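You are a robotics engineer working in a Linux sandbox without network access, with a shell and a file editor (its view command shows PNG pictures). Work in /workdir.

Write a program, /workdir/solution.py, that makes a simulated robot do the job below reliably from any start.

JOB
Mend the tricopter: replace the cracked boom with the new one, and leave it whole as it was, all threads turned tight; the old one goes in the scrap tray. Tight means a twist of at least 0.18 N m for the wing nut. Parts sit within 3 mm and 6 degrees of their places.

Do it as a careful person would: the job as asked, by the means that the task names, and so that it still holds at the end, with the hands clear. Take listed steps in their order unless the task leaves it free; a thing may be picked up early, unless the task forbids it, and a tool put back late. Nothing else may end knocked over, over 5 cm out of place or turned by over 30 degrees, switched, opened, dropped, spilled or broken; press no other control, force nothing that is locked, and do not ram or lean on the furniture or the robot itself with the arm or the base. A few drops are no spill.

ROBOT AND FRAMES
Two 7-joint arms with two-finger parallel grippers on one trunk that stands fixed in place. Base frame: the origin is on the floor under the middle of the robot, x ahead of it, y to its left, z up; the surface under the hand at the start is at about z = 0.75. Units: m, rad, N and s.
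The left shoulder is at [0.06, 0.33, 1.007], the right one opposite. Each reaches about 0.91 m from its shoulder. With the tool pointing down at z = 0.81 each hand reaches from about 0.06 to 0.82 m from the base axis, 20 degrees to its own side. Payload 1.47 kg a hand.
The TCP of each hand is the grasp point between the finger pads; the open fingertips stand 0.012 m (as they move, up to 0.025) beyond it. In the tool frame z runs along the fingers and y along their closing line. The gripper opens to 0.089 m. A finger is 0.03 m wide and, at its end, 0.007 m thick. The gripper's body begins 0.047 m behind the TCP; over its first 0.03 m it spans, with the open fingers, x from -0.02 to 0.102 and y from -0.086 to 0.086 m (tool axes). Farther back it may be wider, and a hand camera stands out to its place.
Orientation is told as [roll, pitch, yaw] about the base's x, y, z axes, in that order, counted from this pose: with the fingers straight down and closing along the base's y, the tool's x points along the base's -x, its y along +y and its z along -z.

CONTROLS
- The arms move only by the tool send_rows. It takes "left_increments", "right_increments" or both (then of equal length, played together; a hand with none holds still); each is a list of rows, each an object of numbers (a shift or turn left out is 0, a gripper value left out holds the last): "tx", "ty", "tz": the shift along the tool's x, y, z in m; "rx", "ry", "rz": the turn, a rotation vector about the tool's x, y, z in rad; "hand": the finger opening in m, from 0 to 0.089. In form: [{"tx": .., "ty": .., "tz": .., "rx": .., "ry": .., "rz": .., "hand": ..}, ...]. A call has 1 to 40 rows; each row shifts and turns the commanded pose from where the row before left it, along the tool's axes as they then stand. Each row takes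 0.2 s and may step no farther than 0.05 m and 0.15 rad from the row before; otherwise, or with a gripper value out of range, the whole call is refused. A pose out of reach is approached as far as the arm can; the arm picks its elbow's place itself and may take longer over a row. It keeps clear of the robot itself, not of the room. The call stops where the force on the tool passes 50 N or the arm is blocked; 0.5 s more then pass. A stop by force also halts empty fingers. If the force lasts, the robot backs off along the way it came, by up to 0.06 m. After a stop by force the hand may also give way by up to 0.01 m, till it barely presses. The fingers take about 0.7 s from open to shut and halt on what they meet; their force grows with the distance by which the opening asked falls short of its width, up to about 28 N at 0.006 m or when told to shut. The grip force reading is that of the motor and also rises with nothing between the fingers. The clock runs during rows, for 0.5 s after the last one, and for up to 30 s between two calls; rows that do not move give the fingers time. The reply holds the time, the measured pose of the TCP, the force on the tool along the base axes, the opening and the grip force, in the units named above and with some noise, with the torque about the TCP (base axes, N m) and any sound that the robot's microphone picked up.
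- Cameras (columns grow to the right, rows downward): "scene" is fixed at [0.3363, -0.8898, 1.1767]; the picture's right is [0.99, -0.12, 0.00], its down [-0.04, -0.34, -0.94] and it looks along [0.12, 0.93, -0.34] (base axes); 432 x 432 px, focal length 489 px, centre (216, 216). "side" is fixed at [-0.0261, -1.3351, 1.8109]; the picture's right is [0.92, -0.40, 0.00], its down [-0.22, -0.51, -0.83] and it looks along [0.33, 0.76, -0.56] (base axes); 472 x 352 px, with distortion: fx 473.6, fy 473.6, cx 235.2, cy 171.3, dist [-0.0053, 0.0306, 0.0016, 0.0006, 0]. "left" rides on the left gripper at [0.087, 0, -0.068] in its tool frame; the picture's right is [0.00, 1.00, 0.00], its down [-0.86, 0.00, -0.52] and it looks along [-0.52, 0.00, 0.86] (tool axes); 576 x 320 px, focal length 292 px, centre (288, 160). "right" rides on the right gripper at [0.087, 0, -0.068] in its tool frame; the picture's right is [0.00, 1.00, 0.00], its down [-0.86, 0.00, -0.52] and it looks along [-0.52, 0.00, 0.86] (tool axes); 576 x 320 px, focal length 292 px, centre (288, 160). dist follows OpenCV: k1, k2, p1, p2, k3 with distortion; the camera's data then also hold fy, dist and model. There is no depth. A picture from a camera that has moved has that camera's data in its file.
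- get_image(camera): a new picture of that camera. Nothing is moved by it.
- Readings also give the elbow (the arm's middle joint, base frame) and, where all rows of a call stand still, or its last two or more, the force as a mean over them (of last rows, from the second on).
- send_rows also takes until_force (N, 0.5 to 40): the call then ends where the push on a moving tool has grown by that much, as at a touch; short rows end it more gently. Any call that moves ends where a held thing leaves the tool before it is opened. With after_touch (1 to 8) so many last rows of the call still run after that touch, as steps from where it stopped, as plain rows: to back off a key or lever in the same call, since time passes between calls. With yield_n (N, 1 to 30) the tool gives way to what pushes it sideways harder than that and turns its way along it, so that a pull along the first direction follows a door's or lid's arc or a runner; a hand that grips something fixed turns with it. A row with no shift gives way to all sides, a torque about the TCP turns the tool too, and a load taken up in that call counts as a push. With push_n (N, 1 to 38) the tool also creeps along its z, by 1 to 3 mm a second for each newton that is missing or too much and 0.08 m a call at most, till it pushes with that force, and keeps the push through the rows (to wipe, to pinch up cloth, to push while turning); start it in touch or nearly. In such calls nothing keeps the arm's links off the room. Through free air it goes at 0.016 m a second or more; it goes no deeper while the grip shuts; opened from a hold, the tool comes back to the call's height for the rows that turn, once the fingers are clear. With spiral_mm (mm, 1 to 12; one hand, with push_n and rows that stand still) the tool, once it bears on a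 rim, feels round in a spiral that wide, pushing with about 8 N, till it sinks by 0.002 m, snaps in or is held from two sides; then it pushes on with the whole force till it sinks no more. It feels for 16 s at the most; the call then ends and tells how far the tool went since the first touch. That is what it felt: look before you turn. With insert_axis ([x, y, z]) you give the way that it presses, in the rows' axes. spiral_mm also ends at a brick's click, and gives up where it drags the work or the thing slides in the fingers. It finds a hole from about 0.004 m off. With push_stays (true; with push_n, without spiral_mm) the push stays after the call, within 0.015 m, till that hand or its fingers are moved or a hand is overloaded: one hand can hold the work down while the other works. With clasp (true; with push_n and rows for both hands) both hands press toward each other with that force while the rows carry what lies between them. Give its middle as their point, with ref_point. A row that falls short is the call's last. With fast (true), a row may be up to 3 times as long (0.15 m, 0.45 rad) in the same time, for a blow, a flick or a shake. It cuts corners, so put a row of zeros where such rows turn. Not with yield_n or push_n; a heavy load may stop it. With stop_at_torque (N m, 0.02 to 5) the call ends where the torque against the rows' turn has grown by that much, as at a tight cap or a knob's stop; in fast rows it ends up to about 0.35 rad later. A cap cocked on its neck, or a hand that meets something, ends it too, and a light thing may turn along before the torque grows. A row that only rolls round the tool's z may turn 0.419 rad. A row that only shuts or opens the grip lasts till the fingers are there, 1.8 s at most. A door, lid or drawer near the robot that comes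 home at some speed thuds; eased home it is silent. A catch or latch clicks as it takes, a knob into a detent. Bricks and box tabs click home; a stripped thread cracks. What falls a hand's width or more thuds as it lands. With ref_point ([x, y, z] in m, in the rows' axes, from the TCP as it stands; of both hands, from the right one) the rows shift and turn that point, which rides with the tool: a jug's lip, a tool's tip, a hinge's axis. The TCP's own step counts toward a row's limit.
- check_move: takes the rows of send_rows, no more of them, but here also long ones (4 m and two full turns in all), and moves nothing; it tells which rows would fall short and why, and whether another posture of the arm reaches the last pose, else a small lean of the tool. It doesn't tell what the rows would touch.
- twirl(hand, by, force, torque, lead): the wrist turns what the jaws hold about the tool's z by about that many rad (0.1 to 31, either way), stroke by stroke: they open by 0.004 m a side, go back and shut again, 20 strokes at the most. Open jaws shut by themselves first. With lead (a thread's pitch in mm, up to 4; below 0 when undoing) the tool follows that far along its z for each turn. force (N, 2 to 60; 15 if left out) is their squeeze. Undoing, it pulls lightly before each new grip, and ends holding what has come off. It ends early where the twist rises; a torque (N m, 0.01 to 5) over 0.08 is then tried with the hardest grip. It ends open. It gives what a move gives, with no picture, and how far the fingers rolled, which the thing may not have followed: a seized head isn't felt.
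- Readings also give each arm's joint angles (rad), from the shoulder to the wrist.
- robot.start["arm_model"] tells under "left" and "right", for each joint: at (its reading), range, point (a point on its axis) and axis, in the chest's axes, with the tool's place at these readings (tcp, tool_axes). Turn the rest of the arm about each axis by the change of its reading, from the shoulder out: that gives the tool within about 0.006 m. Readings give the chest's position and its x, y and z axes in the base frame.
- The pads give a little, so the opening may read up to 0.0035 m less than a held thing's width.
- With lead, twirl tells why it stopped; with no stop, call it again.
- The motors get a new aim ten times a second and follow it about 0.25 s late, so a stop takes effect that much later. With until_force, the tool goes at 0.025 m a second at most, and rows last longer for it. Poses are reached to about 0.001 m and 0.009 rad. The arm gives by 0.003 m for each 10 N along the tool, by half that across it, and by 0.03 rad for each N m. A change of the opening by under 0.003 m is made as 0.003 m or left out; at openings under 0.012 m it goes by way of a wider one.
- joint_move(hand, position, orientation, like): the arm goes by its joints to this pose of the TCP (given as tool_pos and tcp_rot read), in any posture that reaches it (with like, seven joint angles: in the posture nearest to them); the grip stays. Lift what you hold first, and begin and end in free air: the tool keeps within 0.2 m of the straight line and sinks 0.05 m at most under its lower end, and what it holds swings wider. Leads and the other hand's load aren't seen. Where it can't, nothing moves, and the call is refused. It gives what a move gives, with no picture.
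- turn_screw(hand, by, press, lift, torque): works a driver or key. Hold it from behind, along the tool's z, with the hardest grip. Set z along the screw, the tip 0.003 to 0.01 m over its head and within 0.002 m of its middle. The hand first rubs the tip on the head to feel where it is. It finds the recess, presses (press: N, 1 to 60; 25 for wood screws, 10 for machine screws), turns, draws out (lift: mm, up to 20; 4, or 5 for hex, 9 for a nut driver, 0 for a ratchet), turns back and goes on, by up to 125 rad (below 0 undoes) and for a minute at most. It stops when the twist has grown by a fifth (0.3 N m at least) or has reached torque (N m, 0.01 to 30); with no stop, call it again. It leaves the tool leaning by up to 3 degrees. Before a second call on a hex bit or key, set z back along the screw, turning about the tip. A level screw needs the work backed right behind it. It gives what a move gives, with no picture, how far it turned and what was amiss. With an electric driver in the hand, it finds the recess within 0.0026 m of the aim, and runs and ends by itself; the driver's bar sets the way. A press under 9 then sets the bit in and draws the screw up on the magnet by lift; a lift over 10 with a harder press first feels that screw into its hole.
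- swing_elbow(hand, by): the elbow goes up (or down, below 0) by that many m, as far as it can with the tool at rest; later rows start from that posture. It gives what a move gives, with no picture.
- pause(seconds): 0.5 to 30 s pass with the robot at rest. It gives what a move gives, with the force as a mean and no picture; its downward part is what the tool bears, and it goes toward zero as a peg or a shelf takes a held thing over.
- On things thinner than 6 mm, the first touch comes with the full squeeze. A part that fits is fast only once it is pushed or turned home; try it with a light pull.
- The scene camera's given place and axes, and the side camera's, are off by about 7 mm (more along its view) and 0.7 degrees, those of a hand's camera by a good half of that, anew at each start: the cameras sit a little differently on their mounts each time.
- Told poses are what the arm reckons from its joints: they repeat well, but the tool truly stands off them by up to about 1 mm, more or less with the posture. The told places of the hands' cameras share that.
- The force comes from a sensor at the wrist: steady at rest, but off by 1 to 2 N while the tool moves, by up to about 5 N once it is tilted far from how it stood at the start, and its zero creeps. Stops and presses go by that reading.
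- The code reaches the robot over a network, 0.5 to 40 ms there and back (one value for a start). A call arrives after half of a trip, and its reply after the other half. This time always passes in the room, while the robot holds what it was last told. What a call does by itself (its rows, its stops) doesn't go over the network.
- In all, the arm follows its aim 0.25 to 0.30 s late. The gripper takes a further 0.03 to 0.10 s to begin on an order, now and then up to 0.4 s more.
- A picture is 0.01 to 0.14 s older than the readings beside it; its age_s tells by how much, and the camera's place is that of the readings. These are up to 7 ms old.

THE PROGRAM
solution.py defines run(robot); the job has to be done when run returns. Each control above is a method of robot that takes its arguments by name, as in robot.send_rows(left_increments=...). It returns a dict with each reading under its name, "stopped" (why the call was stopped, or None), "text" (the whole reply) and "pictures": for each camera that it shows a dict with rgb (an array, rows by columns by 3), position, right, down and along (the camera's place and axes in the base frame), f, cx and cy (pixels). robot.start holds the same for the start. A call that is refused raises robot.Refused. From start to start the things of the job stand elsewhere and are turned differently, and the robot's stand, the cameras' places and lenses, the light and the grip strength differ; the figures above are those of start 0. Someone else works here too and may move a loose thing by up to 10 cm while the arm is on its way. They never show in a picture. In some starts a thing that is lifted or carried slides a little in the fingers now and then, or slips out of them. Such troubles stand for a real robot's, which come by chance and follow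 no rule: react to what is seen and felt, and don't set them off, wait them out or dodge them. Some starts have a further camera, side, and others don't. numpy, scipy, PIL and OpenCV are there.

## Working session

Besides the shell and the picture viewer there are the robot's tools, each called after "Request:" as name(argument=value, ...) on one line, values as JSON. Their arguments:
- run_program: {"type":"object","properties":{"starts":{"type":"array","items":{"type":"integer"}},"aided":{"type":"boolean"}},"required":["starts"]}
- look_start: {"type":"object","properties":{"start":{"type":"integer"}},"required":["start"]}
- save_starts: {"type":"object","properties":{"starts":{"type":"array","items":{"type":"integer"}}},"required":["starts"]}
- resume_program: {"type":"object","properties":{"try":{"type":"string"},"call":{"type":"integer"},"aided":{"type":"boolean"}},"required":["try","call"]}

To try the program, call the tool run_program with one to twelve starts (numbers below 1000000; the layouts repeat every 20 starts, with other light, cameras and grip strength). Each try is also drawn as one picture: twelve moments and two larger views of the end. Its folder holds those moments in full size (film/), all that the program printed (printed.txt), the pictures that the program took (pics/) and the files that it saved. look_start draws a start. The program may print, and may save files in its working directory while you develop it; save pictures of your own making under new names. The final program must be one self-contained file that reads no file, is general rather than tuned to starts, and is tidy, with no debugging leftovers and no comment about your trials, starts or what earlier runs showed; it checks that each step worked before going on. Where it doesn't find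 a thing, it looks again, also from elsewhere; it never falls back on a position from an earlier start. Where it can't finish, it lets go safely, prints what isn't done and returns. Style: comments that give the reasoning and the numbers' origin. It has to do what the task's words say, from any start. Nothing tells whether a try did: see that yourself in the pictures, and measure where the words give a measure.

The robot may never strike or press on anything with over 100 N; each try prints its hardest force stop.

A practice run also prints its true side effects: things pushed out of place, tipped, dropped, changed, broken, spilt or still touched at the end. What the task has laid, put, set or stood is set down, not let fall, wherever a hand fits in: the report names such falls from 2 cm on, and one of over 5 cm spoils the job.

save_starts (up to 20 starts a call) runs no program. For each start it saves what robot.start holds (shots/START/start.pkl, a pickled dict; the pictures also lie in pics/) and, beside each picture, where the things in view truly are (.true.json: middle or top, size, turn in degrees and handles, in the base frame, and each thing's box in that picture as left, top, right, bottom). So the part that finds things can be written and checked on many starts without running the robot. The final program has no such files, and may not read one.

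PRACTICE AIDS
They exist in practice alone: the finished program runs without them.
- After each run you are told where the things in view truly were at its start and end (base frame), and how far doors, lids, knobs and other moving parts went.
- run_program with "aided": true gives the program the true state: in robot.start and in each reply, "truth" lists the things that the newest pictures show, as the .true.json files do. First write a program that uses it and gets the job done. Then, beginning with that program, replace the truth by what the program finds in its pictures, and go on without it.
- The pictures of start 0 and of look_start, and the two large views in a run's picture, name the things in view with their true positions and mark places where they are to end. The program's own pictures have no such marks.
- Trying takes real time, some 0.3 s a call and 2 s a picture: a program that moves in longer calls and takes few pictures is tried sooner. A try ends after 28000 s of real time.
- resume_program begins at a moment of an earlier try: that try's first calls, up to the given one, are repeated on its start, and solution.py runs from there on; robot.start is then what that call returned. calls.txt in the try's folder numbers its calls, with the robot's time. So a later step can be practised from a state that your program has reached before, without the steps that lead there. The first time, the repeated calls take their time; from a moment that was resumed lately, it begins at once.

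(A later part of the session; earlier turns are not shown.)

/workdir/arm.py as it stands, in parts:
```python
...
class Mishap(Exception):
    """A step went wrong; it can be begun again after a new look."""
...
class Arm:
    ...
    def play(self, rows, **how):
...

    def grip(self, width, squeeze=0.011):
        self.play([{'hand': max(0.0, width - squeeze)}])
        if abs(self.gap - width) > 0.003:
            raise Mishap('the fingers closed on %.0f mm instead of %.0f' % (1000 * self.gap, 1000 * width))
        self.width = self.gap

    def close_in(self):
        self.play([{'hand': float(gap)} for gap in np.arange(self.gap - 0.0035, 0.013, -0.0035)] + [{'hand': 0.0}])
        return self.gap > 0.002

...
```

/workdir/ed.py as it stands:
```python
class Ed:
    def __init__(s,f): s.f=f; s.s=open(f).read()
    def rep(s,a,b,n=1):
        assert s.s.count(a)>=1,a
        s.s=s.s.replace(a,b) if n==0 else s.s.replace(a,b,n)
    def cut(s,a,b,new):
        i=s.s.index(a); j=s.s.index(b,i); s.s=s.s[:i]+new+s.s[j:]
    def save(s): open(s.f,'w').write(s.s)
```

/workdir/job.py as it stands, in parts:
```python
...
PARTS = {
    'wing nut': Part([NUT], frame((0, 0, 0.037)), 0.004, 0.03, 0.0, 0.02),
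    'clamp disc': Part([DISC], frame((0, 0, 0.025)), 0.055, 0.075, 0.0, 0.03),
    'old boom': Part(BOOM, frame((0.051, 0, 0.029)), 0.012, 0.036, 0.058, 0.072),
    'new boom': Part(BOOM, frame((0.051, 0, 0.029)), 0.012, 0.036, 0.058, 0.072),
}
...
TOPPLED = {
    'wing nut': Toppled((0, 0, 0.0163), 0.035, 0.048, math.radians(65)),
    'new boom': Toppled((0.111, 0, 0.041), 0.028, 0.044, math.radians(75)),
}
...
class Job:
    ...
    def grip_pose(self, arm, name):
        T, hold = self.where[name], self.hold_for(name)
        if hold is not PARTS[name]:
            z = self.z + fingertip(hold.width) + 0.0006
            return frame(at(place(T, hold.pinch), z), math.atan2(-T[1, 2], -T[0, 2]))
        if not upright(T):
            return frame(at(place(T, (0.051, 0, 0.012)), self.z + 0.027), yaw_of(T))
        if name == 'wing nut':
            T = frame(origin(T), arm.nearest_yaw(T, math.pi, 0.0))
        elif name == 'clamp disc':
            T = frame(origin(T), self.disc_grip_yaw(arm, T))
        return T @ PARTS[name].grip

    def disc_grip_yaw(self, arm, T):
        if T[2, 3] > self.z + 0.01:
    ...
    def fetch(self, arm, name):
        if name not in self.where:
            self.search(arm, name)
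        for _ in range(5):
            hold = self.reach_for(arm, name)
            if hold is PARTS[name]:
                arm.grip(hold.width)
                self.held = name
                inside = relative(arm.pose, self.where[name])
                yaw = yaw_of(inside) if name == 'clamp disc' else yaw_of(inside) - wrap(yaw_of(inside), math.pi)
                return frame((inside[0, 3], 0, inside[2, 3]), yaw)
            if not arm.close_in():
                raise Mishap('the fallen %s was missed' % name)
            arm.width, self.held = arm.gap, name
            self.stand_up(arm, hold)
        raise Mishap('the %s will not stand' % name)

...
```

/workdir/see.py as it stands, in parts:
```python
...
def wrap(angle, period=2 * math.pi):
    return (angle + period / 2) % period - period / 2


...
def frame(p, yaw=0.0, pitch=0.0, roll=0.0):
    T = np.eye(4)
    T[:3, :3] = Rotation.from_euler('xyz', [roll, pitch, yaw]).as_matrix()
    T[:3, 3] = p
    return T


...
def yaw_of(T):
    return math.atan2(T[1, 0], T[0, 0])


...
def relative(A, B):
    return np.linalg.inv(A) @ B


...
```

```bash
cd /workdir && cat dev.py inj.py build.sh mk.py sm.sh; cat p2.py; cat h.py; grep -n "PRINT\|spy wing\|level_wings" runs/039_start10/log.txt | cut -c1-200 | head -60; ls runs/039_start10/pics | tail -50
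```

```text
# ======== development only
import json as _json, traceback as _tb, builtins as _b
np.set_printoptions(suppress=True, linewidth=200, precision=4)
_S = dict(n=0, t=0.0, truth=[], rec=[])
def _log(*a):
    with open('log.txt', 'a') as f: _b.print(f"{_S['n']:3d} {_S['t']:5.0f}", *a, file=f)
def print(*a):
    _b.print(*a); _log('PRINT', *a)
    if isinstance(a[-1], (ValueError, cv2.error)): _log(_tb.format_exc())
def _who(): return '>'.join(f.name for f in _tb.extract_stack() if not f.name.startswith('_') and f.name in vars(Job) and f.name not in ('persist', 'travel', 'look'))
class _Robot:
    def __init__(s, r): s.r = r; s.start = r.start; s.Refused = r.Refused
    def __getattr__(s, k):
        def _f(**kw):
            _S['n'] += 1
            o = getattr(s.r, k)(**kw); _S['t'] = o.get('time', _S['t'])
            side = 'left' if 'left_increments' in kw or kw.get('hand') == 'left' or kw.get('camera') == 'left' else 'right'
            if k == 'get_image':
                _S['truth'] = o.get('truth', []); a = getattr(_S['job'], side)
                for t in _S['truth']:
                    if t['name'] in ('tricopter hub', 'scrap tray', 'cracked boom', 'clamp disc', 'wing nut', 'leaflet'):
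                        c = _S.setdefault('c', {}).get(t['name']); _S['c'][t['name']] = t['centre']
                        if c is not None and t['name'] in ('tricopter hub', 'scrap tray', 'leaflet') and apart(c, t['centre']) > 0.008: _log('MOVED', t['name'], c, t['centre'])
                _S['rec'].append(dict(n=_S['n'], tag=_who(), side=side, pose=a.pose.tolist(), gap=a.gap, mount=list(a.mount), z=_S['job'].z, truth=_S['truth'], where={k: v.tolist() for k, v in _S['job'].where.items()}))
                _json.dump(_S['rec'], open('rec.json', 'w')); _log('pic', _who())
            elif k == 'check_move': _log('check', o['text'][:150])
            elif k == 'joint_move': _log(side[0], 'joint', _who(), o[side + '_tool_pos'], 'E', o[side + '_elbow'], np.round(o[side + '_joint angles'], 2), o['stopped'] or '')
            elif k == 'send_rows':
                h = [l for l in o['text'].split('\n') if 'heard' in l]
                _log(side[0], _who(), len(kw[side + '_increments']), 'p', o[side + '_tool_pos'], 'y', o[side + '_tcp_rot'][2], 'q7', o[side + '_joint angles'][6], 'F', o.get(side + '_mean force', o[side + '_wrist_force']), 'T', o[side + '_wrist_torque'][2], 'g', o[side + '_finger_gap'], *(['Ey', o['left_elbow'][1]] if side == 'left' else []), *(['Q', np.round(o[side + '_joint angles'][:6], 1)] if 'stand_up' in _who() or abs(o[side + '_joint angles'][0]) > 1.7 else []), ('STOP ' + o['stopped'][:40]) if o['stopped'] else '', *h)
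            return o
        return _f
def _true(name, T):
    n = {'hub': 'tricopter hub', 'tray': 'scrap tray', 'old boom': 'cracked boom', 'new boom': 'boom'}.get(name, name); out = []
    for t in _S['truth']:
        if t['name'] == n:
            y = math.radians(t['yaw']); c = np.array(t['centre'])
            if name == 'hub': c = c + 0.02975 * heading(y + math.pi / 2); y -= math.pi / 6
            if 'boom' in name: c = c - 0.0585 * heading(y)
            out.append((apart(c, origin(T)) if T is not None else 0, c, y, t['tilt'], t['foot_top_z']))
    if not out: return ''
    _, c, y, tilt, z = min(out, key=lambda o: o[0])
    if T is None: return f'truth {c} tilt {tilt} z {z}'
    per = {'clamp disc': math.pi / 3, 'wing nut': math.pi, 'tray': math.pi}.get(name, 2 * math.pi)
    return f"err {((origin(T) - c)[:2] * 1000).round(1)} {math.degrees(wrap(yaw_of(T) - y, per)):.1f} tilt {tilt} z {z}"
def _wrap(cls, k, f):
    g = getattr(cls, k)
    def _w(*a, **kw):
        o = g(*a, **kw); f(o, *a); return o
    setattr(cls, k, _w)
_wrap(Job, '__init__', lambda o, j, r: _S.update(job=j))
_wrap(Job, 'spy', lambda T, j, v, n: _log('  spy', n, None if T is None else (origin(T), round(math.degrees(yaw_of(T)), 1), round(T[2, 2], 2)), _true(n, T)))
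_wrap(Job, 'over_hub', lambda o, j, f: _log('  hub', origin(j.where['hub']), round(math.degrees(yaw_of(j.where['hub'])), 1), _true('hub', j.where['hub'])))
_wrap(Job, 'feel_table', lambda o, j: _log('  table', j.z))
_wrap(Job, 'calibrate', lambda o, j, a: _log('  mount', a.mount))
_wrap(Job, 'rivet_misses', lambda o, j: _log('  rivet miss', [None if m is None else (m * 1000).round(1).tolist() for m in o]))
_wrap(Job, 'rescue', lambda o, j, a, n, v: _log('  rescue', n, o))
_wrap(Job, 'nut_on_stud', lambda o, j, w: _log('  nut rise', o[1]))
TRIES = 3
_wrap(Job, 'fetch', lambda o, j, a, n: _log('  inside', n, origin(o) * 1000, yaw_of(o)))
_run = run
def run(robot):
    try: _run(_Robot(robot))
    except Exception:
        _log(_tb.format_exc()); raise


# ======== development only: drop what is carried once
import zlib as _z
TRIES = 4
_play = Arm.play
def _inj(self, rows, **how):
    j = _S.get('job')
    if 'plan' not in _S:
        r = np.random.default_rng(_z.crc32(np.array(self.robot.start['pictures']['scene']['rgb']).tobytes()))
        _S['plan'] = [_CASES[r.integers(len(_CASES))], r.random(), r.integers(2)]
        _log('PLAN', _S['plan'])
    (step, sub), frac, skip = _S['plan']
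    w = _who()
    if j is not None and j.held is not None and self.width is not None and not _S.get('done') and w.startswith(step) and w.split('>')[-1] in sub and len(rows) > 3:
        _S['done'] = True
        k = max(1, int(len(rows) * frac)); key = self.side + '_increments'
        self.read(self.robot.send_rows(**{key: rows[:k][:39] + [{'hand': min(0.089, self.gap + 0.03)}]}))
        self.read(self.robot.send_rows(**{key: [{}] * 3 + [{'hand': max(0, self.width - 0.011)}]}))
        self.aim = self.pose; self.width = None
        _log('INJECTED', j.held)
        raise Slip('it slipped out of the fingers (injected)')
    return _play(self, rows, **how)
Arm.play = _inj
_CASES = [('fit_new_boom', ('over_hub',))] * 4 + [('fit_new_boom', ('lift',))] + [('scrap_old_boom', ('across_tray', 'park'))] * 3 + [('scrap_old_boom', ('lift',))] + \
    [('take_disc_off', ('park',)), ('put_disc_back', ('over_hub',)), ('screw_nut_on', ('over_hub',)), ('take_nut_off', ('park',))]
#!/bin/bash
cd /workdir; cat see.py arm.py job.py > solution.py
for f in "$@"; do cat $f >> solution.py; done
python3 -m py_compile solution.py && python3 -m pyflakes solution.py 2>/dev/null; wc -l solution.py
"""mk.py RUN CALL 'code' : solution that resumes with the job state recorded at that call"""
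import sys,json,subprocess,base64,zlib
exec(open('h.py').read())
run_,n=sys.argv[1],int(sys.argv[2])
P=[p for p in pics(run_) if p['n']<=n]; r=P[-1]; bare=np.zeros(GRID.shape[:2],bool)
for p in P: bare|=p['v'].plan(morph(p['v'].table,cv2.MORPH_OPEN,3),r['z'])>0.9
m=[p['mount'] for p in P if p['side']=='right'][-1]
body='\n'.join('    '+l for l in sys.argv[3].split('\n'))
open('p2.py','w').write(f'''
def run(robot):
  import base64,zlib
  robot=_Robot(robot); job=_job(robot); arm=job.right; arm.resting=False; _S['n']=0
  job.where={{k:np.array(v) for k,v in { {k:v.tolist() for k,v in r['where'].items()}!r}.items()}}; job.z={r['z']}; arm.mount=np.array({m!r})
  job.bare=np.frombuffer(zlib.decompress(base64.b64decode({base64.b64encode(zlib.compress(bare.tobytes()))!r})),bool).reshape(GRID.shape[:2]).copy()
  job.disc_yaw=0.0; job.strokes=13
  try:
{body}
  except Exception:
    _log(_tb.format_exc()); raise
''')
subprocess.run(['./build.sh','dev.py','p0.py','p2.py'])
#!/bin/bash
# sm.sh NNN : short summary of a batch
for d in runs/$1_*; do echo "== $d"; grep -E "PLAN|INJECTED|PRINT|rescue [a-z]+ [a-z]+ (True|False)|Error|MOVED" $d/log.txt | cut -c1-150; done

def run(robot):
  import base64,zlib
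  robot=_Robot(robot); job=_job(robot); arm=job.right; arm.resting=False; _S['n']=0
  job.where={k:np.array(v) for k,v in {'hub': [[-0.8342087640736667, 0.5514487627537891, 0.0, 0.642872072105888], [-0.5514487627537892, -0.8342087640736667, 0.0, -0.20702621577193175], [0.0, 0.0, 1.0, 0.7496413601349979], [0.0, 0.0, 0.0, 1.0]], 'clamp disc': [[-0.46479840221004287, 0.8854165377397188, 0.0, 0.6429056106092416], [-0.8854165377397188, -0.4647984022100429, 0.0, -0.20665606208598367], [-0.0, 0.0, 1.0, 0.7676413233953466], [0.0, 0.0, 0.0, 1.0]], 'tray': [[0.5918050750924775, 0.806081108260693, 0.0, 0.633766588281818], [-0.806081108260693, 0.5918050750924775, 0.0, 0.06819534438478564], [0.0, 0.0, 1.0, 0.7496413601349979], [0.0, 0.0, 0.0, 1.0]], 'wing nut': [[0.6489660275271145, 0.23689109222430238, -0.7229977216703061, 0.5125491902855991], [0.6791643311879095, 0.2479143335560348, 0.6908504139533728, -0.0906177359602], [0.34289780745545134, -0.9393727128473789, 2.2204460492503128e-16, 0.7576413601349979], [0.0, 0.0, 0.0, 1.0]]}.items()}; job.z=0.7496413601349979; arm.mount=np.array([-0.0018359948266150948, 0.0004554227582412761, -0.00039890086426184606, -0.005612868340311216, 1.5576564639644335e-06, 0.001768044258137368])
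  job.bare=np.frombuffer(zlib.decompress(base64.b64decode(b'eJztndtS40AMRD3//9NUDAQItqd1s6RMn4etLXCmW6ccx+sdim0jhBBCCCGEEEIIIYQQQgghhBBCCCGExDOyCzSCrkgEgycWDF3hDMrCoSsYnlcC1pE1dnQv+3rxeF1jHLA9jt6+//L76xYcRUxmvQ41DXEjt7uiLFxVY1nBqo6vKHQFu/ofevPQSlJcfaZOPs/qkaJqj/0dfuPABpJcje8bJ7qau3reGtLVVNXfBtFTOpHu6vl+LE+oqiYOUKgKh64E0BUMVeHQFQ5dCaAqmDhVdEVXVAVBVzBhquhqZVVxsrLnCiBKFV0trYquJNAVDFXh0BUOXQmgKpgQVXRFV1SFQ1cwEaroanlVdCWBrnCoCsZf1fu64nl1xcs4VHXB36HcVb2nqyCy5/NkLVe2PoupslQKVhXjSrmqtVNLVbqVza0aqhq6te29+pnSvZU8qkW6inwLChf3KBarKkSWhypVsX6uFEs7NetmSnNaeXVrJkpzWrn16yVKcYvk17GrKTjCsWYnUwpVrkVDXEVfqeAI56JtZCkS/ItGuPKXJQ+Iqemvyl/WdP3Xr4V19HflLQtYf7s83rPhvbLsV4qjb4uGERaY1DFymeVS7uyCbyynL2TAXOiq2sH38TFiKpnwqHRS7OgAdIaoTkVk4SvfV8rZVVwv/QhelcrKkqx7k6m6ez8ki3ZVFfI2VA/h1WUSU0eWegqvIpOYArK+7j31U/jUmKWUkLU9/9BN4VJiFlLDlvE/BO0F5hllZNkeYprjgYwyskwPJozZSEQlWZYnE7ZkJKGULMvjXksullBLln6vhiEUCyhmy7BfSpmILl9OlXH3cBRUJYCuYKgKJ9KVfuOh+5g+xMqSD762K9H0Kr+zNb3WuRO8kNN0P0u6LVRJlr+q//tEDOtUUrX/8sCIjSSyw0+XqeRqc7u6vEwpO/rwBcVU+V2IX0eUHn/0kmKqIhDGn3ZeQJX08+K09wqqhLLOu6+gSvZJeNr/JlXZrgSfhOcjLKJKIOsmI4VV4Xe4VDVgWVT1gK5woCpUtVPfVbwDnOKu4gUIAOrQFU6mq2a+slXtZEsAydb0RNZ2hG/muIwvgFvXsf08cC78cyQWMqo2dZXU9A1dJcUWlZVV891cZeU2dJUWTFd4cFVZ4/gfsFt8xX6uHuS0oytLbENXSbE9ZGVV6+8qK7efq7TgHrLyarV2lRjdzVVidDdXmdlNZNEVTG6flq5y0xu5So5vI6vFrp3cjmWgKxy6EkBZOHQlgK5weGIJoCscuhJAVzg8sQTEuvoAjAVdow==')),bool).reshape(GRID.shape[:2]).copy()
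  job.disc_yaw=0.0; job.strokes=13
  try:
    arm.go(raised(arm.aim, job.z+HOVER))
    for i in range(4):
        print(job.persist(lambda: job.fetch(arm,'wing nut')), arm.gap)
        p=np.array((0.48,-0.06,job.z+0.1)); y=arm.yaw_for(p,0.85*(-1)**i)
        job.lift(arm); arm.go(frame(p,y)); arm.go(frame(p,y,0.9+0.1*i),0.02); arm.release(0.04); job.held=None; arm.go(frame(p+0.03*UP,y),0.02); job.where['wing nut']=frame((0.48,-0.06,job.z))
  except Exception:
    _log(_tb.format_exc()); raise
import json,glob,os,sys,time,pickle,numpy as np,cv2
from data import load,tile
exec(open('see.py').read()+open('arm.py').read()+open('job.py').read())
np.set_printoptions(suppress=True,linewidth=200,precision=4)
def pics(run,ns=None):
    out=[]
    fs=[f for f in sorted(glob.glob(f'runs/{run}/pics/*_right.png')+glob.glob(f'runs/{run}/pics/*_left.png')) if '/000_' not in f]
    rec=json.load(open(f'runs/{run}/rec.json'))
    for r,f in zip(rec,fs[len(fs)-len(rec):]):
        if ns is not None and r['n'] not in ns: continue
        p=load(f); p.update(r); p['v']=View(p,np.array(r['mount']),r['gap']); p['where']={k:np.array(v) for k,v in r['where'].items()}; out.append(p)
    return out
def draw(im,v,T,parts,col=(0,255,255)):
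    for c in parts:
        uv,h=v.hull(place(T,c)); cv2.polylines(im,[(uv[h]*16).astype(np.int32)],True,col,1,cv2.LINE_AA,4)
def label(im,s): cv2.putText(im,s,(3,14),0,0.5,(255,255,0)); return im
def classes(v):
    im=np.zeros(v.table.shape+(3,),np.uint8)+np.uint8([0,0,255])
    for k,c in (('table',(0,110,0)),('dark',(40,40,40)),('pale',(200,200,200)),('wood',(230,200,100)),('orange',(255,120,0)),('red',(255,0,0)),('purple',(150,0,200)),('glare',(255,255,255))): im[getattr(v,k)]=c
    return im
def tpose(t):
    y=math.radians(t['yaw']); c=np.array(t['centre']); n=t['name']
    if n=='tricopter hub': return frame(at(c+0.02975*heading(y+math.pi/2),0.75),y-math.pi/6)
    if 'boom' in n: return frame(at(c-0.0585*heading(y),0.75),y)
    return frame(at(c,t['foot_top_z'][0]),y)
def truths(p,*names): return [t for t in p['truth'] if t['name'] in names]
def err(T,G,per=2*math.pi): d=G[:3,:3].T@(origin(T)-origin(G))*1000; return np.array([d[0],d[1],math.degrees(wrap(yaw_of(T)-yaw_of(G),per))]).round(1)
def startpics():
    for i in range(20):
        S=pickle.load(open(f'shots/{i}/start.pkl','rb'))
        tr=json.load(open(glob.glob(f'shots/{i}/pics/*scene.true.json')[0])); tr=tr if isinstance(tr,list) else tr['things']
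        for side in('right','left'):
            p=dict(S['pictures'][side]); p.update(v=View(p,np.zeros(6),0.089),truth=tr,n=i,side=side,tag='start'); yield p
def allpics(pat='02[1-9]_*'):
    for d in sorted(glob.glob('runs/'+pat)):
        if os.path.exists(d+'/rec.json'):
            for p in pics(d[5:]): p['run']=d[5:]; yield p
4:  3   379   spy wing nut (array([ 0.5117, -0.0904,  0.7576]), 44.0, np.float64(0.0)) err [ 7.7 -7.4] 1.0 tilt 90 z [0.745, 0.771]
6:  5   381 r fetch>reach_for>level_wings 1 p [0.5003, -0.0788, 0.8283] y -0.804 q7 -1.709 F [0.11, 0.3, -0.05] T 0.02 g 0.0227 
7:  6   385 r fetch>reach_for>level_wings 16 p [0.5007, -0.0789, 0.7847] y -0.804 q7 -1.674 F [0.0, 0.1, 0.1] T 0.02 g 0.0227 
8:  7   387 r fetch>reach_for>level_wings 5 p [0.5008, -0.0787, 0.7893] y -0.804 q7 -1.677 F [-0.3, 0.5, -0.2] T 0.02 g 0.0227 
9:  8   388 r fetch>reach_for>level_wings 1 p [0.5008, -0.0788, 0.7892] y -0.807 q7 -1.677 F [-0.27, 0.48, -0.19] T 0.01 g 0.0479 
23: 24   416   spy wing nut (array([ 0.4767, -0.0388,  0.7496]), 167.2, np.float64(1.0)) err [-0.3  0.2] 0.2 tilt 0 z [0.75, 0.771]
26: 27   421   spy wing nut (array([ 0.477 , -0.0391,  0.7496]), 167.8, np.float64(1.0)) err [ 0.  -0.1] 0.8 tilt 0 z [0.75, 0.771]
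30: 30   424   spy wing nut (array([ 0.4777, -0.0394,  0.7496]), 167.8, np.float64(1.0)) err [ 0.7 -0.4] 0.8 tilt 0 z [0.75, 0.771]
34: 32   426 PRINT True 0.004
42: 41   437   spy wing nut (array([ 0.5102, -0.0669,  0.7496]), -12.0, np.float64(1.0)) err [-0.8  1.1] 4.0 tilt 0 z [0.75, 0.771]
45: 43   438   spy wing nut (array([ 0.5109, -0.0678,  0.7496]), -15.8, np.float64(1.0)) err [-0.1  0.3] 0.2 tilt 0 z [0.75, 0.771]
49: 46   442   spy wing nut (array([ 0.5114, -0.0681,  0.7496]), -15.8, np.float64(1.0)) err [ 0.4 -0.1] 0.2 tilt 0 z [0.75, 0.771]
53: 48   444 PRINT True 0.004
61: 59   461   spy wing nut (array([0.4613, 0.0024, 0.7576]), 3.4, np.float64(0.0)) err [  0.3 -11.6] 2.4 tilt 90 z [0.745, 0.771]
64: 62   466   spy wing nut (array([0.4616, 0.0034, 0.7576]), 2.9, np.float64(0.0)) err [  0.6 -10.6] 1.9 tilt 90 z [0.745, 0.771]
66: 64   468 r fetch>reach_for>level_wings 1 p [0.4606, 0.0195, 0.8276] y -1.522 q7 -0.757 F [0.0, 0.32, 0.25] T 0.02 g 0.0227 
67: 65   471 r fetch>reach_for>level_wings 15 p [0.4609, 0.0193, 0.7849] y -1.522 q7 -0.726 F [0.3, 0.2, 0.2] T 0.02 g 0.0227 
68: 66   473 r fetch>reach_for>level_wings 5 p [0.4608, 0.0193, 0.7885] y -1.522 q7 -0.73 F [0.0, 0.4, 0.0] T 0.01 g 0.0227 
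69: 67   474 r fetch>reach_for>level_wings 1 p [0.4608, 0.0193, 0.7885] y -1.522 q7 -0.73 F [-0.02, 0.43, 0.04] T 0.01 g 0.0479 
81: 80   500   spy wing nut (array([0.4494, 0.0218, 0.7496]), -2.8, np.float64(1.0)) err [-0.6  0.8] 0.2 tilt 0 z [0.75, 0.771]
84: 83   504   spy wing nut (array([0.4498, 0.0218, 0.7496]), -2.2, np.float64(1.0)) err [-0.2  0.8] 0.8 tilt 0 z [0.75, 0.771]
88: 86   508   spy wing nut (array([0.4505, 0.0214, 0.7496]), -2.2, np.float64(1.0)) err [0.5 0.4] 0.8 tilt 0 z [0.75, 0.771]
92: 88   510 PRINT True 0.004
100: 98   522   spy wing nut None truth [ 0.561 -0.082  0.761] tilt 180 z [0.75, 0.771]
104:102   528   spy wing nut (array([ 0.5634, -0.0782,  0.7496]), 4.1, np.float64(1.0)) err [2.4 3.8] 21.1 tilt 180 z [0.75, 0.771]
107:105   534   spy wing nut None truth [ 0.561 -0.082  0.761] tilt 180 z [0.75, 0.771]
111:109   540   spy wing nut None truth [ 0.561 -0.082  0.761] tilt 180 z [0.75, 0.771]
114:112   544   spy wing nut (array([ 0.5572, -0.0809,  0.7496]), -16.0, np.float64(1.0)) err [-3.8  1.1] 1.0 tilt 180 z [0.75, 0.771]
117:114   547   spy wing nut (array([ 0.556 , -0.0807,  0.7496]), -16.6, np.float64(1.0)) err [-5.   1.3] 0.4 tilt 180 z [0.75, 0.771]
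121:117   551   spy wing nut None truth [ 0.561 -0.082  0.761] tilt 180 z [0.75, 0.771]
125:120   554   spy wing nut None truth [ 0.561 -0.082  0.761] tilt 180 z [0.75, 0.771]
129:124   559   spy wing nut None truth [ 0.561 -0.082  0.761] tilt 180 z [0.75, 0.771]
132:127   564   spy wing nut (array([ 0.5573, -0.0812,  0.7496]), 164.0, np.float64(1.0)) err [-3.7  0.8] 1.0 tilt 180 z [0.75, 0.771]
135:129   566   spy wing nut (array([ 0.5562, -0.0807,  0.7496]), 163.5, np.float64(1.0)) err [-4.8  1.3] 0.5 tilt 180 z [0.75, 0.771]
139:132   571   spy wing nut None truth [ 0.561 -0.082  0.761] tilt 180 z [0.75, 0.771]
141:133   573 PRINT Trying again: the fingers closed on 16 mm instead of 4
146:139   578   spy wing nut None truth [ 0.561 -0.082  0.761] tilt 180 z [0.75, 0.771]
150:143   583   spy wing nut None truth [ 0.561 -0.082  0.761] tilt 180 z [0.75, 0.771]
153:146   588   spy wing nut (array([ 0.5577, -0.0799,  0.7496]), -17.2, np.float64(1.0)) err [-3.3  2.1] -0.2 tilt 180 z [0.75, 0.771]
156:148   591   spy wing nut (array([ 0.5565, -0.0803,  0.7496]), 164.0, np.float64(1.0)) err [-4.5  1.7] 1.0 tilt 180 z [0.75, 0.771]
161:152   596   spy wing nut None truth [ 0.561 -0.082  0.761] tilt 180 z [0.75, 0.771]
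165:155   600   spy wing nut (array([ 0.5563, -0.0804,  0.7496]), -16.0, np.float64(1.0)) err [-4.7  1.6] 1.0 tilt 180 z [0.75, 0.771]
169:158   604   spy wing nut None truth [ 0.561 -0.082  0.761] tilt 180 z [0.75, 0.771]
172:160   607 PRINT Trying again: the fingers closed on 16 mm instead of 4
177:166   613   spy wing nut None 
181:170   618   spy wing nut None 
184:173   623   spy wing nut (array([ 0.5577, -0.08  ,  0.7496]), -17.2, np.float64(1.0)) 
187:175   626   spy wing nut None 
191:179   632   spy wing nut None 
194:182   636   spy wing nut (array([ 0.5579, -0.0803,  0.7496]), -17.2, np.float64(1.0)) 
197:184   638   spy wing nut (array([ 0.5559, -0.0802,  0.7496]), -17.2, np.float64(1.0)) 
202:188   643   spy wing nut None 
206:191   646   spy wing nut None 
210:195   652   spy wing nut None 
213:198   656   spy wing nut (array([ 0.5582, -0.0803,  0.7496]), 162.7, np.float64(1.0)) 
216:200   659   spy wing nut (array([ 0.5563, -0.0798,  0.7496]), -16.6, np.float64(1.0)) 
221:204   665   spy wing nut None 
224:206   667 PRINT Trying again: the fingers closed on 16 mm instead of 4
229:212   673   spy wing nut None 
233:216   678   spy wing nut None 
492_right.json
492_right.png
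496_right.json
496_right.png
504_right.json
504_right.png
509_right.json
509_right.png
512_right.json
512_right.png
514_right.json
514_right.png
517_right.json
517_right.png
520_right.json
520_right.png
524_right.json
524_right.png
527_right.json
527_right.png
529_right.json
529_right.png
533_right.json
533_right.png
537_right.json
537_right.png
539_right.json
539_right.png
543_right.json
543_right.png
546_right.json
546_right.png
548_right.json
548_right.png
551_right.json
551_right.png
558_right.json
558_right.png
562_right.json
562_right.png
565_right.json
565_right.png
568_right.json
568_right.png
571_right.json
571_right.png
574_right.json
574_right.png
578_right.json
578_right.png
```

```bash
cd /workdir && cat > e13.py <<'EOF'
from ed import Ed
e=Ed('job.py')
e.rep("""            if hold is PARTS[name]:
                arm.grip(hold.width)
                self.held = name
                inside = relative(arm.pose, self.where[name])
                yaw = yaw_of(inside) if name == 'clamp disc' else yaw_of(inside) - wrap(yaw_of(inside), math.pi)
                return frame((inside[0, 3], 0, inside[2, 3]), yaw)
            if not arm.close_in():
                raise Mishap('the fallen %s was missed' % name)
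""","""            if hold is not PARTS[name]:
                if not arm.close_in():
                    raise Mishap('the fallen %s was missed' % name)
            elif arm.shut(hold.width) > 0.012 and name == 'wing nut':
                hold = TOPPLED[name]
            else:
                arm.confirm(hold.width)
                self.held = name
                inside = relative(arm.pose, self.where[name])
                yaw = yaw_of(inside) if name == 'clamp disc' else yaw_of(inside) - wrap(yaw_of(inside), math.pi)
                return frame((inside[0, 3], 0, inside[2, 3]), yaw)
""")
e.save()
e=Ed('arm.py')
e.rep("""    def grip(self, width, squeeze=0.011):
        self.play([{'hand': max(0.0, width - squeeze)}])
        if abs""","""    def shut(self, width):
        self.play([{'hand': max(0.0, width - 0.011)}])
        return self.gap

    def grip(self, width):
        self.shut(width)
        self.confirm(width)

    def confirm(self, width):
        if abs""")
e.save()
EOF
python3 e13.py; cat p0.py; wc -l runs/039_start10/calls.txt; sed -n '1,3p' runs/039_start10/calls.txt; grep -n "" runs/039_start10/calls.txt | sed -n '380,400p' | cut -c1-120; sed -n 92,104p runs/039_start10/log.txt | cut -c1-150
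```

```text
def _job(robot):
    job=Job.__new__(Job); job.where={}; job.z=0.75; _S['job']=job; job.robot=robot; job.held=None; job.seats={0,1,2}
    job.bare=np.zeros(GRID.shape[:2],bool); job.disc_wrist=0.0; job.zero=job.slack=None; job.give=np.array([-0.0002,0,-0.00055])
    st=robot.start
    if 'arm_model' not in st: st['arm_model']={s:{'point':[np.array([0.06,y,0])]} for s,y in (('left',0.33),('right',-0.33))}
    job.right=Arm(robot,'right'); job.left=Arm(robot,'left'); job.left.resting=True
    return job
533 runs/039_start10/calls.txt
1 1.7 s joint_move
2 8.1 s joint_move
3 9.5 s send_rows
380:380 576.2 s send_rows
381:381 577.3 s pause
382:382 578.0 s send_rows
383:383 578.1 s get_image
384:384 579.5 s send_rows
385:385 582.4 s send_rows
386:386 583.3 s swing_elbow
387:387 583.3 s get_image
388:388 587.2 s send_rows
389:389 588.1 s swing_elbow
390:390 588.1 s get_image
391:391 591.0 s send_rows
392:392 591.0 s get_image
393:393 592.5 s send_rows
394:394 593.2 s send_rows
395:395 595.8 s send_rows
396:396 595.8 s get_image
397:397 599.0 s send_rows
398:398 599.8 s send_rows
399:399 599.8 s get_image
400:400 601.2 s send_rows
 88   510 PRINT True 0.004
 89   512 r lift 8 p [0.4501, 0.0215, 0.8427] y 3.103 q7 0.801 F [0.1, 0.4, -0.4] T 0.02 g 0.004 
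 90   513 r  3 p [0.4794, -0.0602, 0.8502] y 2.868 q7 0.846 F [-0.4, 0.5, -0.2] T 0.02 g 0.004 
 92   516 r  8 p [0.4802, -0.0594, 0.8496] y 2.862 q7 2.566 F [0.0, 0.2, -0.1] T -0.02 g 0.004 
 94   518 r  1 p [0.4802, -0.0597, 0.8494] y 2.864 q7 2.564 F [0.04, 0.15, -0.02] T 0.01 g 0.04 
 95   520 r  8 p [0.4796, -0.0596, 0.8805] y 2.866 q7 0.841 F [0.3, 0.4, 0.0] T 0.02 g 0.04 
 97   522 r fetch>reach_for 2 p [0.4797, -0.0596, 0.8546] y 3.14 q7 0.574 F [0.5, 0.3, 0.3] T 0.02 g 0.0299 
 98   522 pic fetch>reach_for>sight
 98   522   spy wing nut None truth [ 0.561 -0.082  0.761] tilt 180 z [0.75, 0.771]
 99   524 r fetch>reach_for>sight>search>around 2 p [0.4801, -0.0595, 0.8748] y 3.138 q7 0.576 F [-0.1, 0.3, 0.4] T 0.02 g 0.0299 
100   528 r fetch>reach_for>sight>search>around 13 p [0.476, -0.0797, 0.9596] y 1.361 q7 2.316 F [0.0, 0.3, 0.2] T 0.02 g 0.0796 
102   528 pic fetch>reach_for>sight>search>around
102   528   spy wing nut (array([ 0.5634, -0.0782,  0.7496]), 4.1, np.float64(1.0)) err [2.4 3.8] 21.1 tilt 180 z [0.75, 0.771]
```

```bash
cd /workdir && sed -n '338,344p' runs/039_start10/calls.txt; python3 mk.py 039_start10 102 "print(job.persist(lambda: job.fetch(arm,'wing nut')), arm.gap)"
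```

```text
338 518.0 s send_rows
339 520.3 s send_rows
340 521.2 s swing_elbow
341 522.1 s send_rows
342 522.2 s get_image
343 524.3 s send_rows
344 527.5 s send_rows
1872 solution.py
```

Request:
resume_program(try="039_start10", call=345, aided=true)

```text
start 10: the program ran to its end; ended at 590 s after 38 calls; force stops 0; side effects: tri nut is still touched; picture: runs/040_start10/film.png
truly, at the start (base frame, m): tricopter hub middle [0.617, -0.194, 0.769], turned -119.0 degrees; boom middle [0.597, -0.444, 0.774], turned 134.0 degrees; boom middle [0.713, -0.246, 0.774], turned -29.0 degrees; boom middle [0.641, -0.129, 0.774], turned 91.0 degrees; clamp disc middle [0.643, -0.208, 0.774], turned -119.0 degrees; wing nut middle [0.643, -0.208, 0.791], turned -119.0 degrees; cracked boom middle [0.575, -0.249, 0.774], turned -149.0 degrees; tri scrap top [0.632, 0.067, 0.754], turned -54.0 degrees; scrap tray middle [0.632, 0.067, 0.765], turned -54.0 degrees
truly, at the end (base frame, m): tricopter hub middle [0.617, -0.194, 0.769], turned -117.0 degrees; boom middle [0.577, -0.251, 0.774], turned -146.0 degrees; boom middle [0.713, -0.245, 0.774], turned -29.0 degrees; boom middle [0.64, -0.128, 0.774], turned 91.0 degrees; clamp disc middle [0.643, -0.207, 0.774], turned -118.0 degrees; wing nut middle [0.461, -0.009, 0.761], turned 0.0 degrees; cracked boom middle [0.634, 0.072, 0.778], turned 126.0 degrees; tri scrap top [0.634, 0.068, 0.754], turned -54.0 degrees; scrap tray middle [0.634, 0.068, 0.765], turned -54.0 degrees
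True 0.004
```

```bash
cd /workdir && grep -n "PRINT\|spy wing\|stand_up" runs/040_start10/log.txt | cut -c1-170 | head -40; ls runs | tail -3; ./build.sh dev.py inj.py
```

```text
3:  3   532   spy wing nut (array([0.5222, 0.0089, 0.7576]), 88.6, np.float64(0.0)) err [11.2 -1.1] -3.4 tilt 90 z [0.75, 0.766]
8:  8   541   spy wing nut (array([0.5218, 0.0102, 0.7576]), 92.6, np.float64(0.0)) err [10.8  0.2] 0.6 tilt 90 z [0.75, 0.766]
17: 17   557 r fetch>stand_up>lift 9 p [0.5056, 0.0097, 0.843] y 0.049 q7 -2.402 F [0.1, 0.3, 0.1] T 0.02 g 0.0349 Q [ 0.3  0.5  0.4  1.8 -0.2  0.9] 
18: 18   558 r fetch>stand_up 3 p [0.4592, -0.0159, 0.8416] y 0.061 q7 -2.419 F [-0.5, 0.4, -0.1] T 0.03 g 0.0349 Q [ 0.3  0.3  0.4  2.1 -0.2  0.8] 
19: 19   561 r fetch>stand_up 13 p [0.46, -0.0148, 0.8419] y -1.639 q7 -0.785 F [0.0, 0.7, 0.0] T 0.03 g 0.0349 Q [ 0.5  0.3  0.2  2.1 -0.1  0.8] 
20: 21   563 r fetch>stand_up 1 p [0.46, -0.0149, 0.8418] y -1.635 q7 -0.789 F [-0.1, 0.7, 0.0] T 0.03 g 0.0349 Q [ 0.5  0.3  0.2  2.1 -0.1  0.8] 
21: 22   565 r fetch>stand_up 9 p [0.46, -0.0147, 0.825] y -1.635 q7 -2.667 F [0.1, 0.5, 0.1] T 0.07 g 0.0349 Q [-0.1  0.4  0.5  2.3  1.7  0.8] 
22: 24   574 r fetch>stand_up 40 p [0.4596, -0.0145, 0.7747] y -1.639 q7 -2.8 F [0.0, 0.7, 0.3] T 0.05 g 0.0349 Q [-0.1  0.6  0.5  2.3  1.7  0.8] STOP stopped in row 39 (
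23: 25   575 r fetch>stand_up 1 p [0.4595, -0.0145, 0.7747] y -1.639 q7 -2.8 F [-0.13, 0.58, 0.11] T 0.04 g 0.0576 Q [-0.1  0.6  0.5  2.3  1.7  0.8] 
25: 27   577 r fetch>stand_up 7 p [0.4562, -0.0604, 0.8156] y -1.641 q7 -2.691 F [0.2, 0.5, 0.2] T 0.08 g 0.0576 Q [-0.2  0.4  0.4  2.4  1.6  0.9] 
27: 29   580 r fetch>stand_up 9 p [0.461, -0.0161, 0.8851] y -1.639 q7 -0.773 F [0.0, 0.5, 0.0] T 0.04 g 0.0576 Q [ 0.4  0.2  0.3  2.  -0.1  0.9] 
28: 31   581 pic fetch>stand_up>sight
29: 31   581   spy wing nut (array([ 0.4611, -0.0085,  0.7496]), -0.6, np.float64(1.0)) err [0.1 0.5] 0.4 tilt 0 z [0.75, 0.771]
32: 34   585   spy wing nut (array([ 0.4612, -0.0086,  0.7496]), -0.6, np.float64(1.0)) err [0.2 0.4] 0.4 tilt 0 z [0.75, 0.771]
36: 37   588   spy wing nut (array([ 0.4621, -0.0089,  0.7496]), -0.6, np.float64(1.0)) err [1.1 0.1] 0.4 tilt 0 z [0.75, 0.771]
39: 38   590 PRINT True 0.004
038_start10
039_start10
040_start10
1880 solution.py
```

```bash
cd /workdir && python3 mk.py 040_start10 3 "hold=job.reach_for(arm,'wing nut'); arm.close_in(); arm.width, job.held = arm.gap,'wing nut'
job.lift(arm); p=np.array((0.47,-0.03,job.z)); y=arm.yaw_for(p,0.85)
job.travel(arm, frame(at(p,arm.aim[2,3]), y+math.pi))
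arm.go(frame(at(p,job.z+0.075), y+math.pi, -math.radians(72)), 0.02, until_force=10)
arm.lower(job.z+0.015,3.0,0.045); arm.release(0.058); job.held=None
arm.go(arm.by(0.05*arm.aim[:3,2]+0.02*UP),0.01); arm.go(frame(at(p,job.z+HOVER+0.03),y+math.pi),0.02)
job.where['wing nut']=frame(p)
print('set up')
print(job.persist(lambda: job.fetch(arm,'wing nut')), arm.gap)"
```

```text
1880 solution.py
```

Request:
resume_program(try="040_start10", call=348, aided=true)

```text
start 10: the program crashed; ended at 563 s after 20 calls; force stops 0; side effects: tri nut is still touched; picture: runs/041_start10/film.png
truly, at the start (base frame, m): tricopter hub middle [0.617, -0.194, 0.769], turned -119.0 degrees; boom middle [0.597, -0.444, 0.774], turned 134.0 degrees; boom middle [0.713, -0.246, 0.774], turned -29.0 degrees; boom middle [0.641, -0.129, 0.774], turned 91.0 degrees; clamp disc middle [0.643, -0.208, 0.774], turned -119.0 degrees; wing nut middle [0.643, -0.208, 0.791], turned -119.0 degrees; cracked boom middle [0.575, -0.249, 0.774], turned -149.0 degrees; tri scrap top [0.632, 0.067, 0.754], turned -54.0 degrees; scrap tray middle [0.632, 0.067, 0.765], turned -54.0 degrees
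truly, at the end (base frame, m): tricopter hub middle [0.617, -0.194, 0.769], turned -117.0 degrees; boom middle [0.577, -0.251, 0.774], turned -146.0 degrees; boom middle [0.713, -0.245, 0.774], turned -29.0 degrees; boom middle [0.64, -0.128, 0.774], turned 91.0 degrees; clamp disc middle [0.643, -0.207, 0.774], turned -118.0 degrees; wing nut middle [0.488, -0.033, 0.825], turned 76.0 degrees; cracked boom middle [0.634, 0.072, 0.778], turned 126.0 degrees; tri scrap top [0.634, 0.068, 0.754], turned -54.0 degrees; scrap tray middle [0.634, 0.068, 0.765], turned -54.0 degrees
Traceback (most recent call last):
  File "solution.py", line 1873, in run
    arm.go(frame(at(p,job.z+0.075), y+math.pi, -math.radians(72)), 0.02, until_force=10)
    ~~~~~~^^^^^^^^^^^^^^^^^^^^^^^^^^^^^^^^^^^^^^^^^^^^^^^^^^^^^^^^^^^^^^^^^^^^^^^^^^^^^^
  File "solution.py", line 850, in go
    raise Mishap('the hand was stopped: ' + stop)
<run_path>.Mishap: the hand was stopped: stopped in row 9 (right hand): the force on the tool changed by as much as was asked; the commanded pose now lies on the row's line, as far along as the tool got
```

```bash
cd /workdir && grep -n "PRINT\|spy wing\|Error\|fetch 1 \|STOP" runs/041_start10/log.txt | cut -c1-190 | head -50
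```

```text
3:  2   533   spy wing nut (array([0.522 , 0.0105, 0.7576]), 94.3, np.float64(0.0)) err [11.   0.5] 2.3 tilt 90 z [0.75, 0.766]
9:  8   542   spy wing nut (array([0.5222, 0.012 , 0.7576]), 98.6, np.float64(0.0)) err [11.2  2. ] 6.6 tilt 90 z [0.75, 0.766]
21: 20   563 r  9 p [0.4705, -0.029, 0.8257] y -0.19 q7 -0.422 F [-0.8, 0.6, -0.6] T -0.02 g 0.0356 STOP stopped in row 9 (right hand): the force
```

```bash
cd /workdir && python3 mk.py 040_start10 3 "gp=Job.grip_pose
Job.grip_pose=lambda s,a,n: gp(s,a,n)@frame((0,0,0),math.pi)
hold=job.reach_for(arm,'wing nut'); arm.close_in(); arm.width, job.held = arm.gap,'wing nut'
Job.grip_pose=gp
job.lift(arm); p=np.array((0.47,-0.03,job.z)); y=arm.yaw_for(p,0.85)
job.travel(arm, frame(at(p,arm.aim[2,3]), y))
arm.go(frame(at(p,job.z+0.075), y, math.radians(76)), 0.02, until_force=10)
arm.lower(job.z+0.015,3.0,0.045); arm.release(0.058); job.held=None
arm.go(arm.by(0.05*arm.aim[:3,2]+0.02*UP),0.01); arm.go(frame(at(p,job.z+HOVER+0.03),y),0.02)
job.where['wing nut']=frame(p)
print('set up')
print(job.persist(lambda: job.fetch(arm,'wing nut')), arm.gap)"
```

```text
1883 solution.py
```

Request:
resume_program(try="040_start10", call=348, aided=true)

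```text
start 10: the program ran to its end; ended at 638 s after 71 calls; force stops 0; side effects: tri nut is still touched; picture: runs/042_start10/film.png
truly, at the start (base frame, m): tricopter hub middle [0.617, -0.194, 0.769], turned -119.0 degrees; boom middle [0.597, -0.444, 0.774], turned 134.0 degrees; boom middle [0.713, -0.246, 0.774], turned -29.0 degrees; boom middle [0.641, -0.129, 0.774], turned 91.0 degrees; clamp disc middle [0.643, -0.208, 0.774], turned -119.0 degrees; wing nut middle [0.643, -0.208, 0.791], turned -119.0 degrees; cracked boom middle [0.575, -0.249, 0.774], turned -149.0 degrees; tri scrap top [0.632, 0.067, 0.754], turned -54.0 degrees; scrap tray middle [0.632, 0.067, 0.765], turned -54.0 degrees
truly, at the end (base frame, m): tricopter hub middle [0.617, -0.194, 0.769], turned -117.0 degrees; boom middle [0.577, -0.251, 0.774], turned -146.0 degrees; boom middle [0.713, -0.245, 0.774], turned -29.0 degrees; boom middle [0.64, -0.128, 0.774], turned 91.0 degrees; clamp disc middle [0.643, -0.207, 0.774], turned -118.0 degrees; wing nut middle [0.489, -0.047, 0.761], turned -106.0 degrees; cracked boom middle [0.634, 0.072, 0.778], turned 126.0 degrees; tri scrap top [0.634, 0.068, 0.754], turned -54.0 degrees; scrap tray middle [0.634, 0.068, 0.765], turned -54.0 degrees
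set up
True 0.004
```

```bash
cd /workdir && grep -n "PRINT\|spy wing\|Error\|fetch 1 \|STOP" runs/042_start10/log.txt | cut -c1-190 | head -50
```

```text
6:  6   540   spy wing nut (array([0.5212, 0.0106, 0.7576]), 92.9, np.float64(0.0)) err [10.2  0.6] 0.9 tilt 90 z [0.75, 0.766]
11: 11   548   spy wing nut (array([0.5225, 0.0086, 0.7576]), 88.6, np.float64(0.0)) err [11.5 -1.4] -3.4 tilt 90 z [0.75, 0.766]
23: 24   576 r  40 p [0.4703, -0.03, 0.7832] y 2.934 q7 2.878 F [-0.2, 0.2, 0.2] T 0.01 g 0.0353 STOP stopped in row 33 (right hand): the forc
29: 30   582 PRINT set up
32: 32   583   spy wing nut (array([ 0.5079, -0.0289,  0.7576]), 129.7, np.float64(0.0)) err [8.9 7.1] -2.3 tilt 90 z [0.745, 0.771]
39: 39   590   spy wing nut (array([ 0.5065, -0.0284,  0.7576]), 134.0, np.float64(0.0)) err [7.5 7.6] 2.0 tilt 90 z [0.745, 0.771]
56: 58   623 r fetch>stand_up 40 p [0.4803, -0.0449, 0.7753] y 2.868 q7 2.782 F [-0.2, 0.3, -0.1] T 0.01 g 0.0353 Q [ 1.3  0.5 -0.4  2.3 -1.7  0.9] STOP stopped in row 40 (right hand): the f
62: 64   629   spy wing nut (array([ 0.4886, -0.0475,  0.7496]), 74.4, np.float64(1.0)) err [-0.4 -0.5] 0.4 tilt 0 z [0.75, 0.771]
65: 67   634   spy wing nut (array([ 0.4886, -0.0468,  0.7496]), 74.4, np.float64(1.0)) err [-0.4  0.2] 0.4 tilt 0 z [0.75, 0.771]
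69: 70   637   spy wing nut (array([ 0.4886, -0.0467,  0.7496]), 74.4, np.float64(1.0)) err [-0.4  0.3] 0.4 tilt 0 z [0.75, 0.771]
70: 71   638 r fetch 1 p [0.489, -0.0476, 0.7868] y -1.846 q7 -0.747 F [-0.22, 0.27, 0.19] T 0.03 g 0.004 
72: 71   638 PRINT True 0.004
```

```bash
cd /workdir && ./build.sh dev.py inj.py
```

```text
1880 solution.py
```

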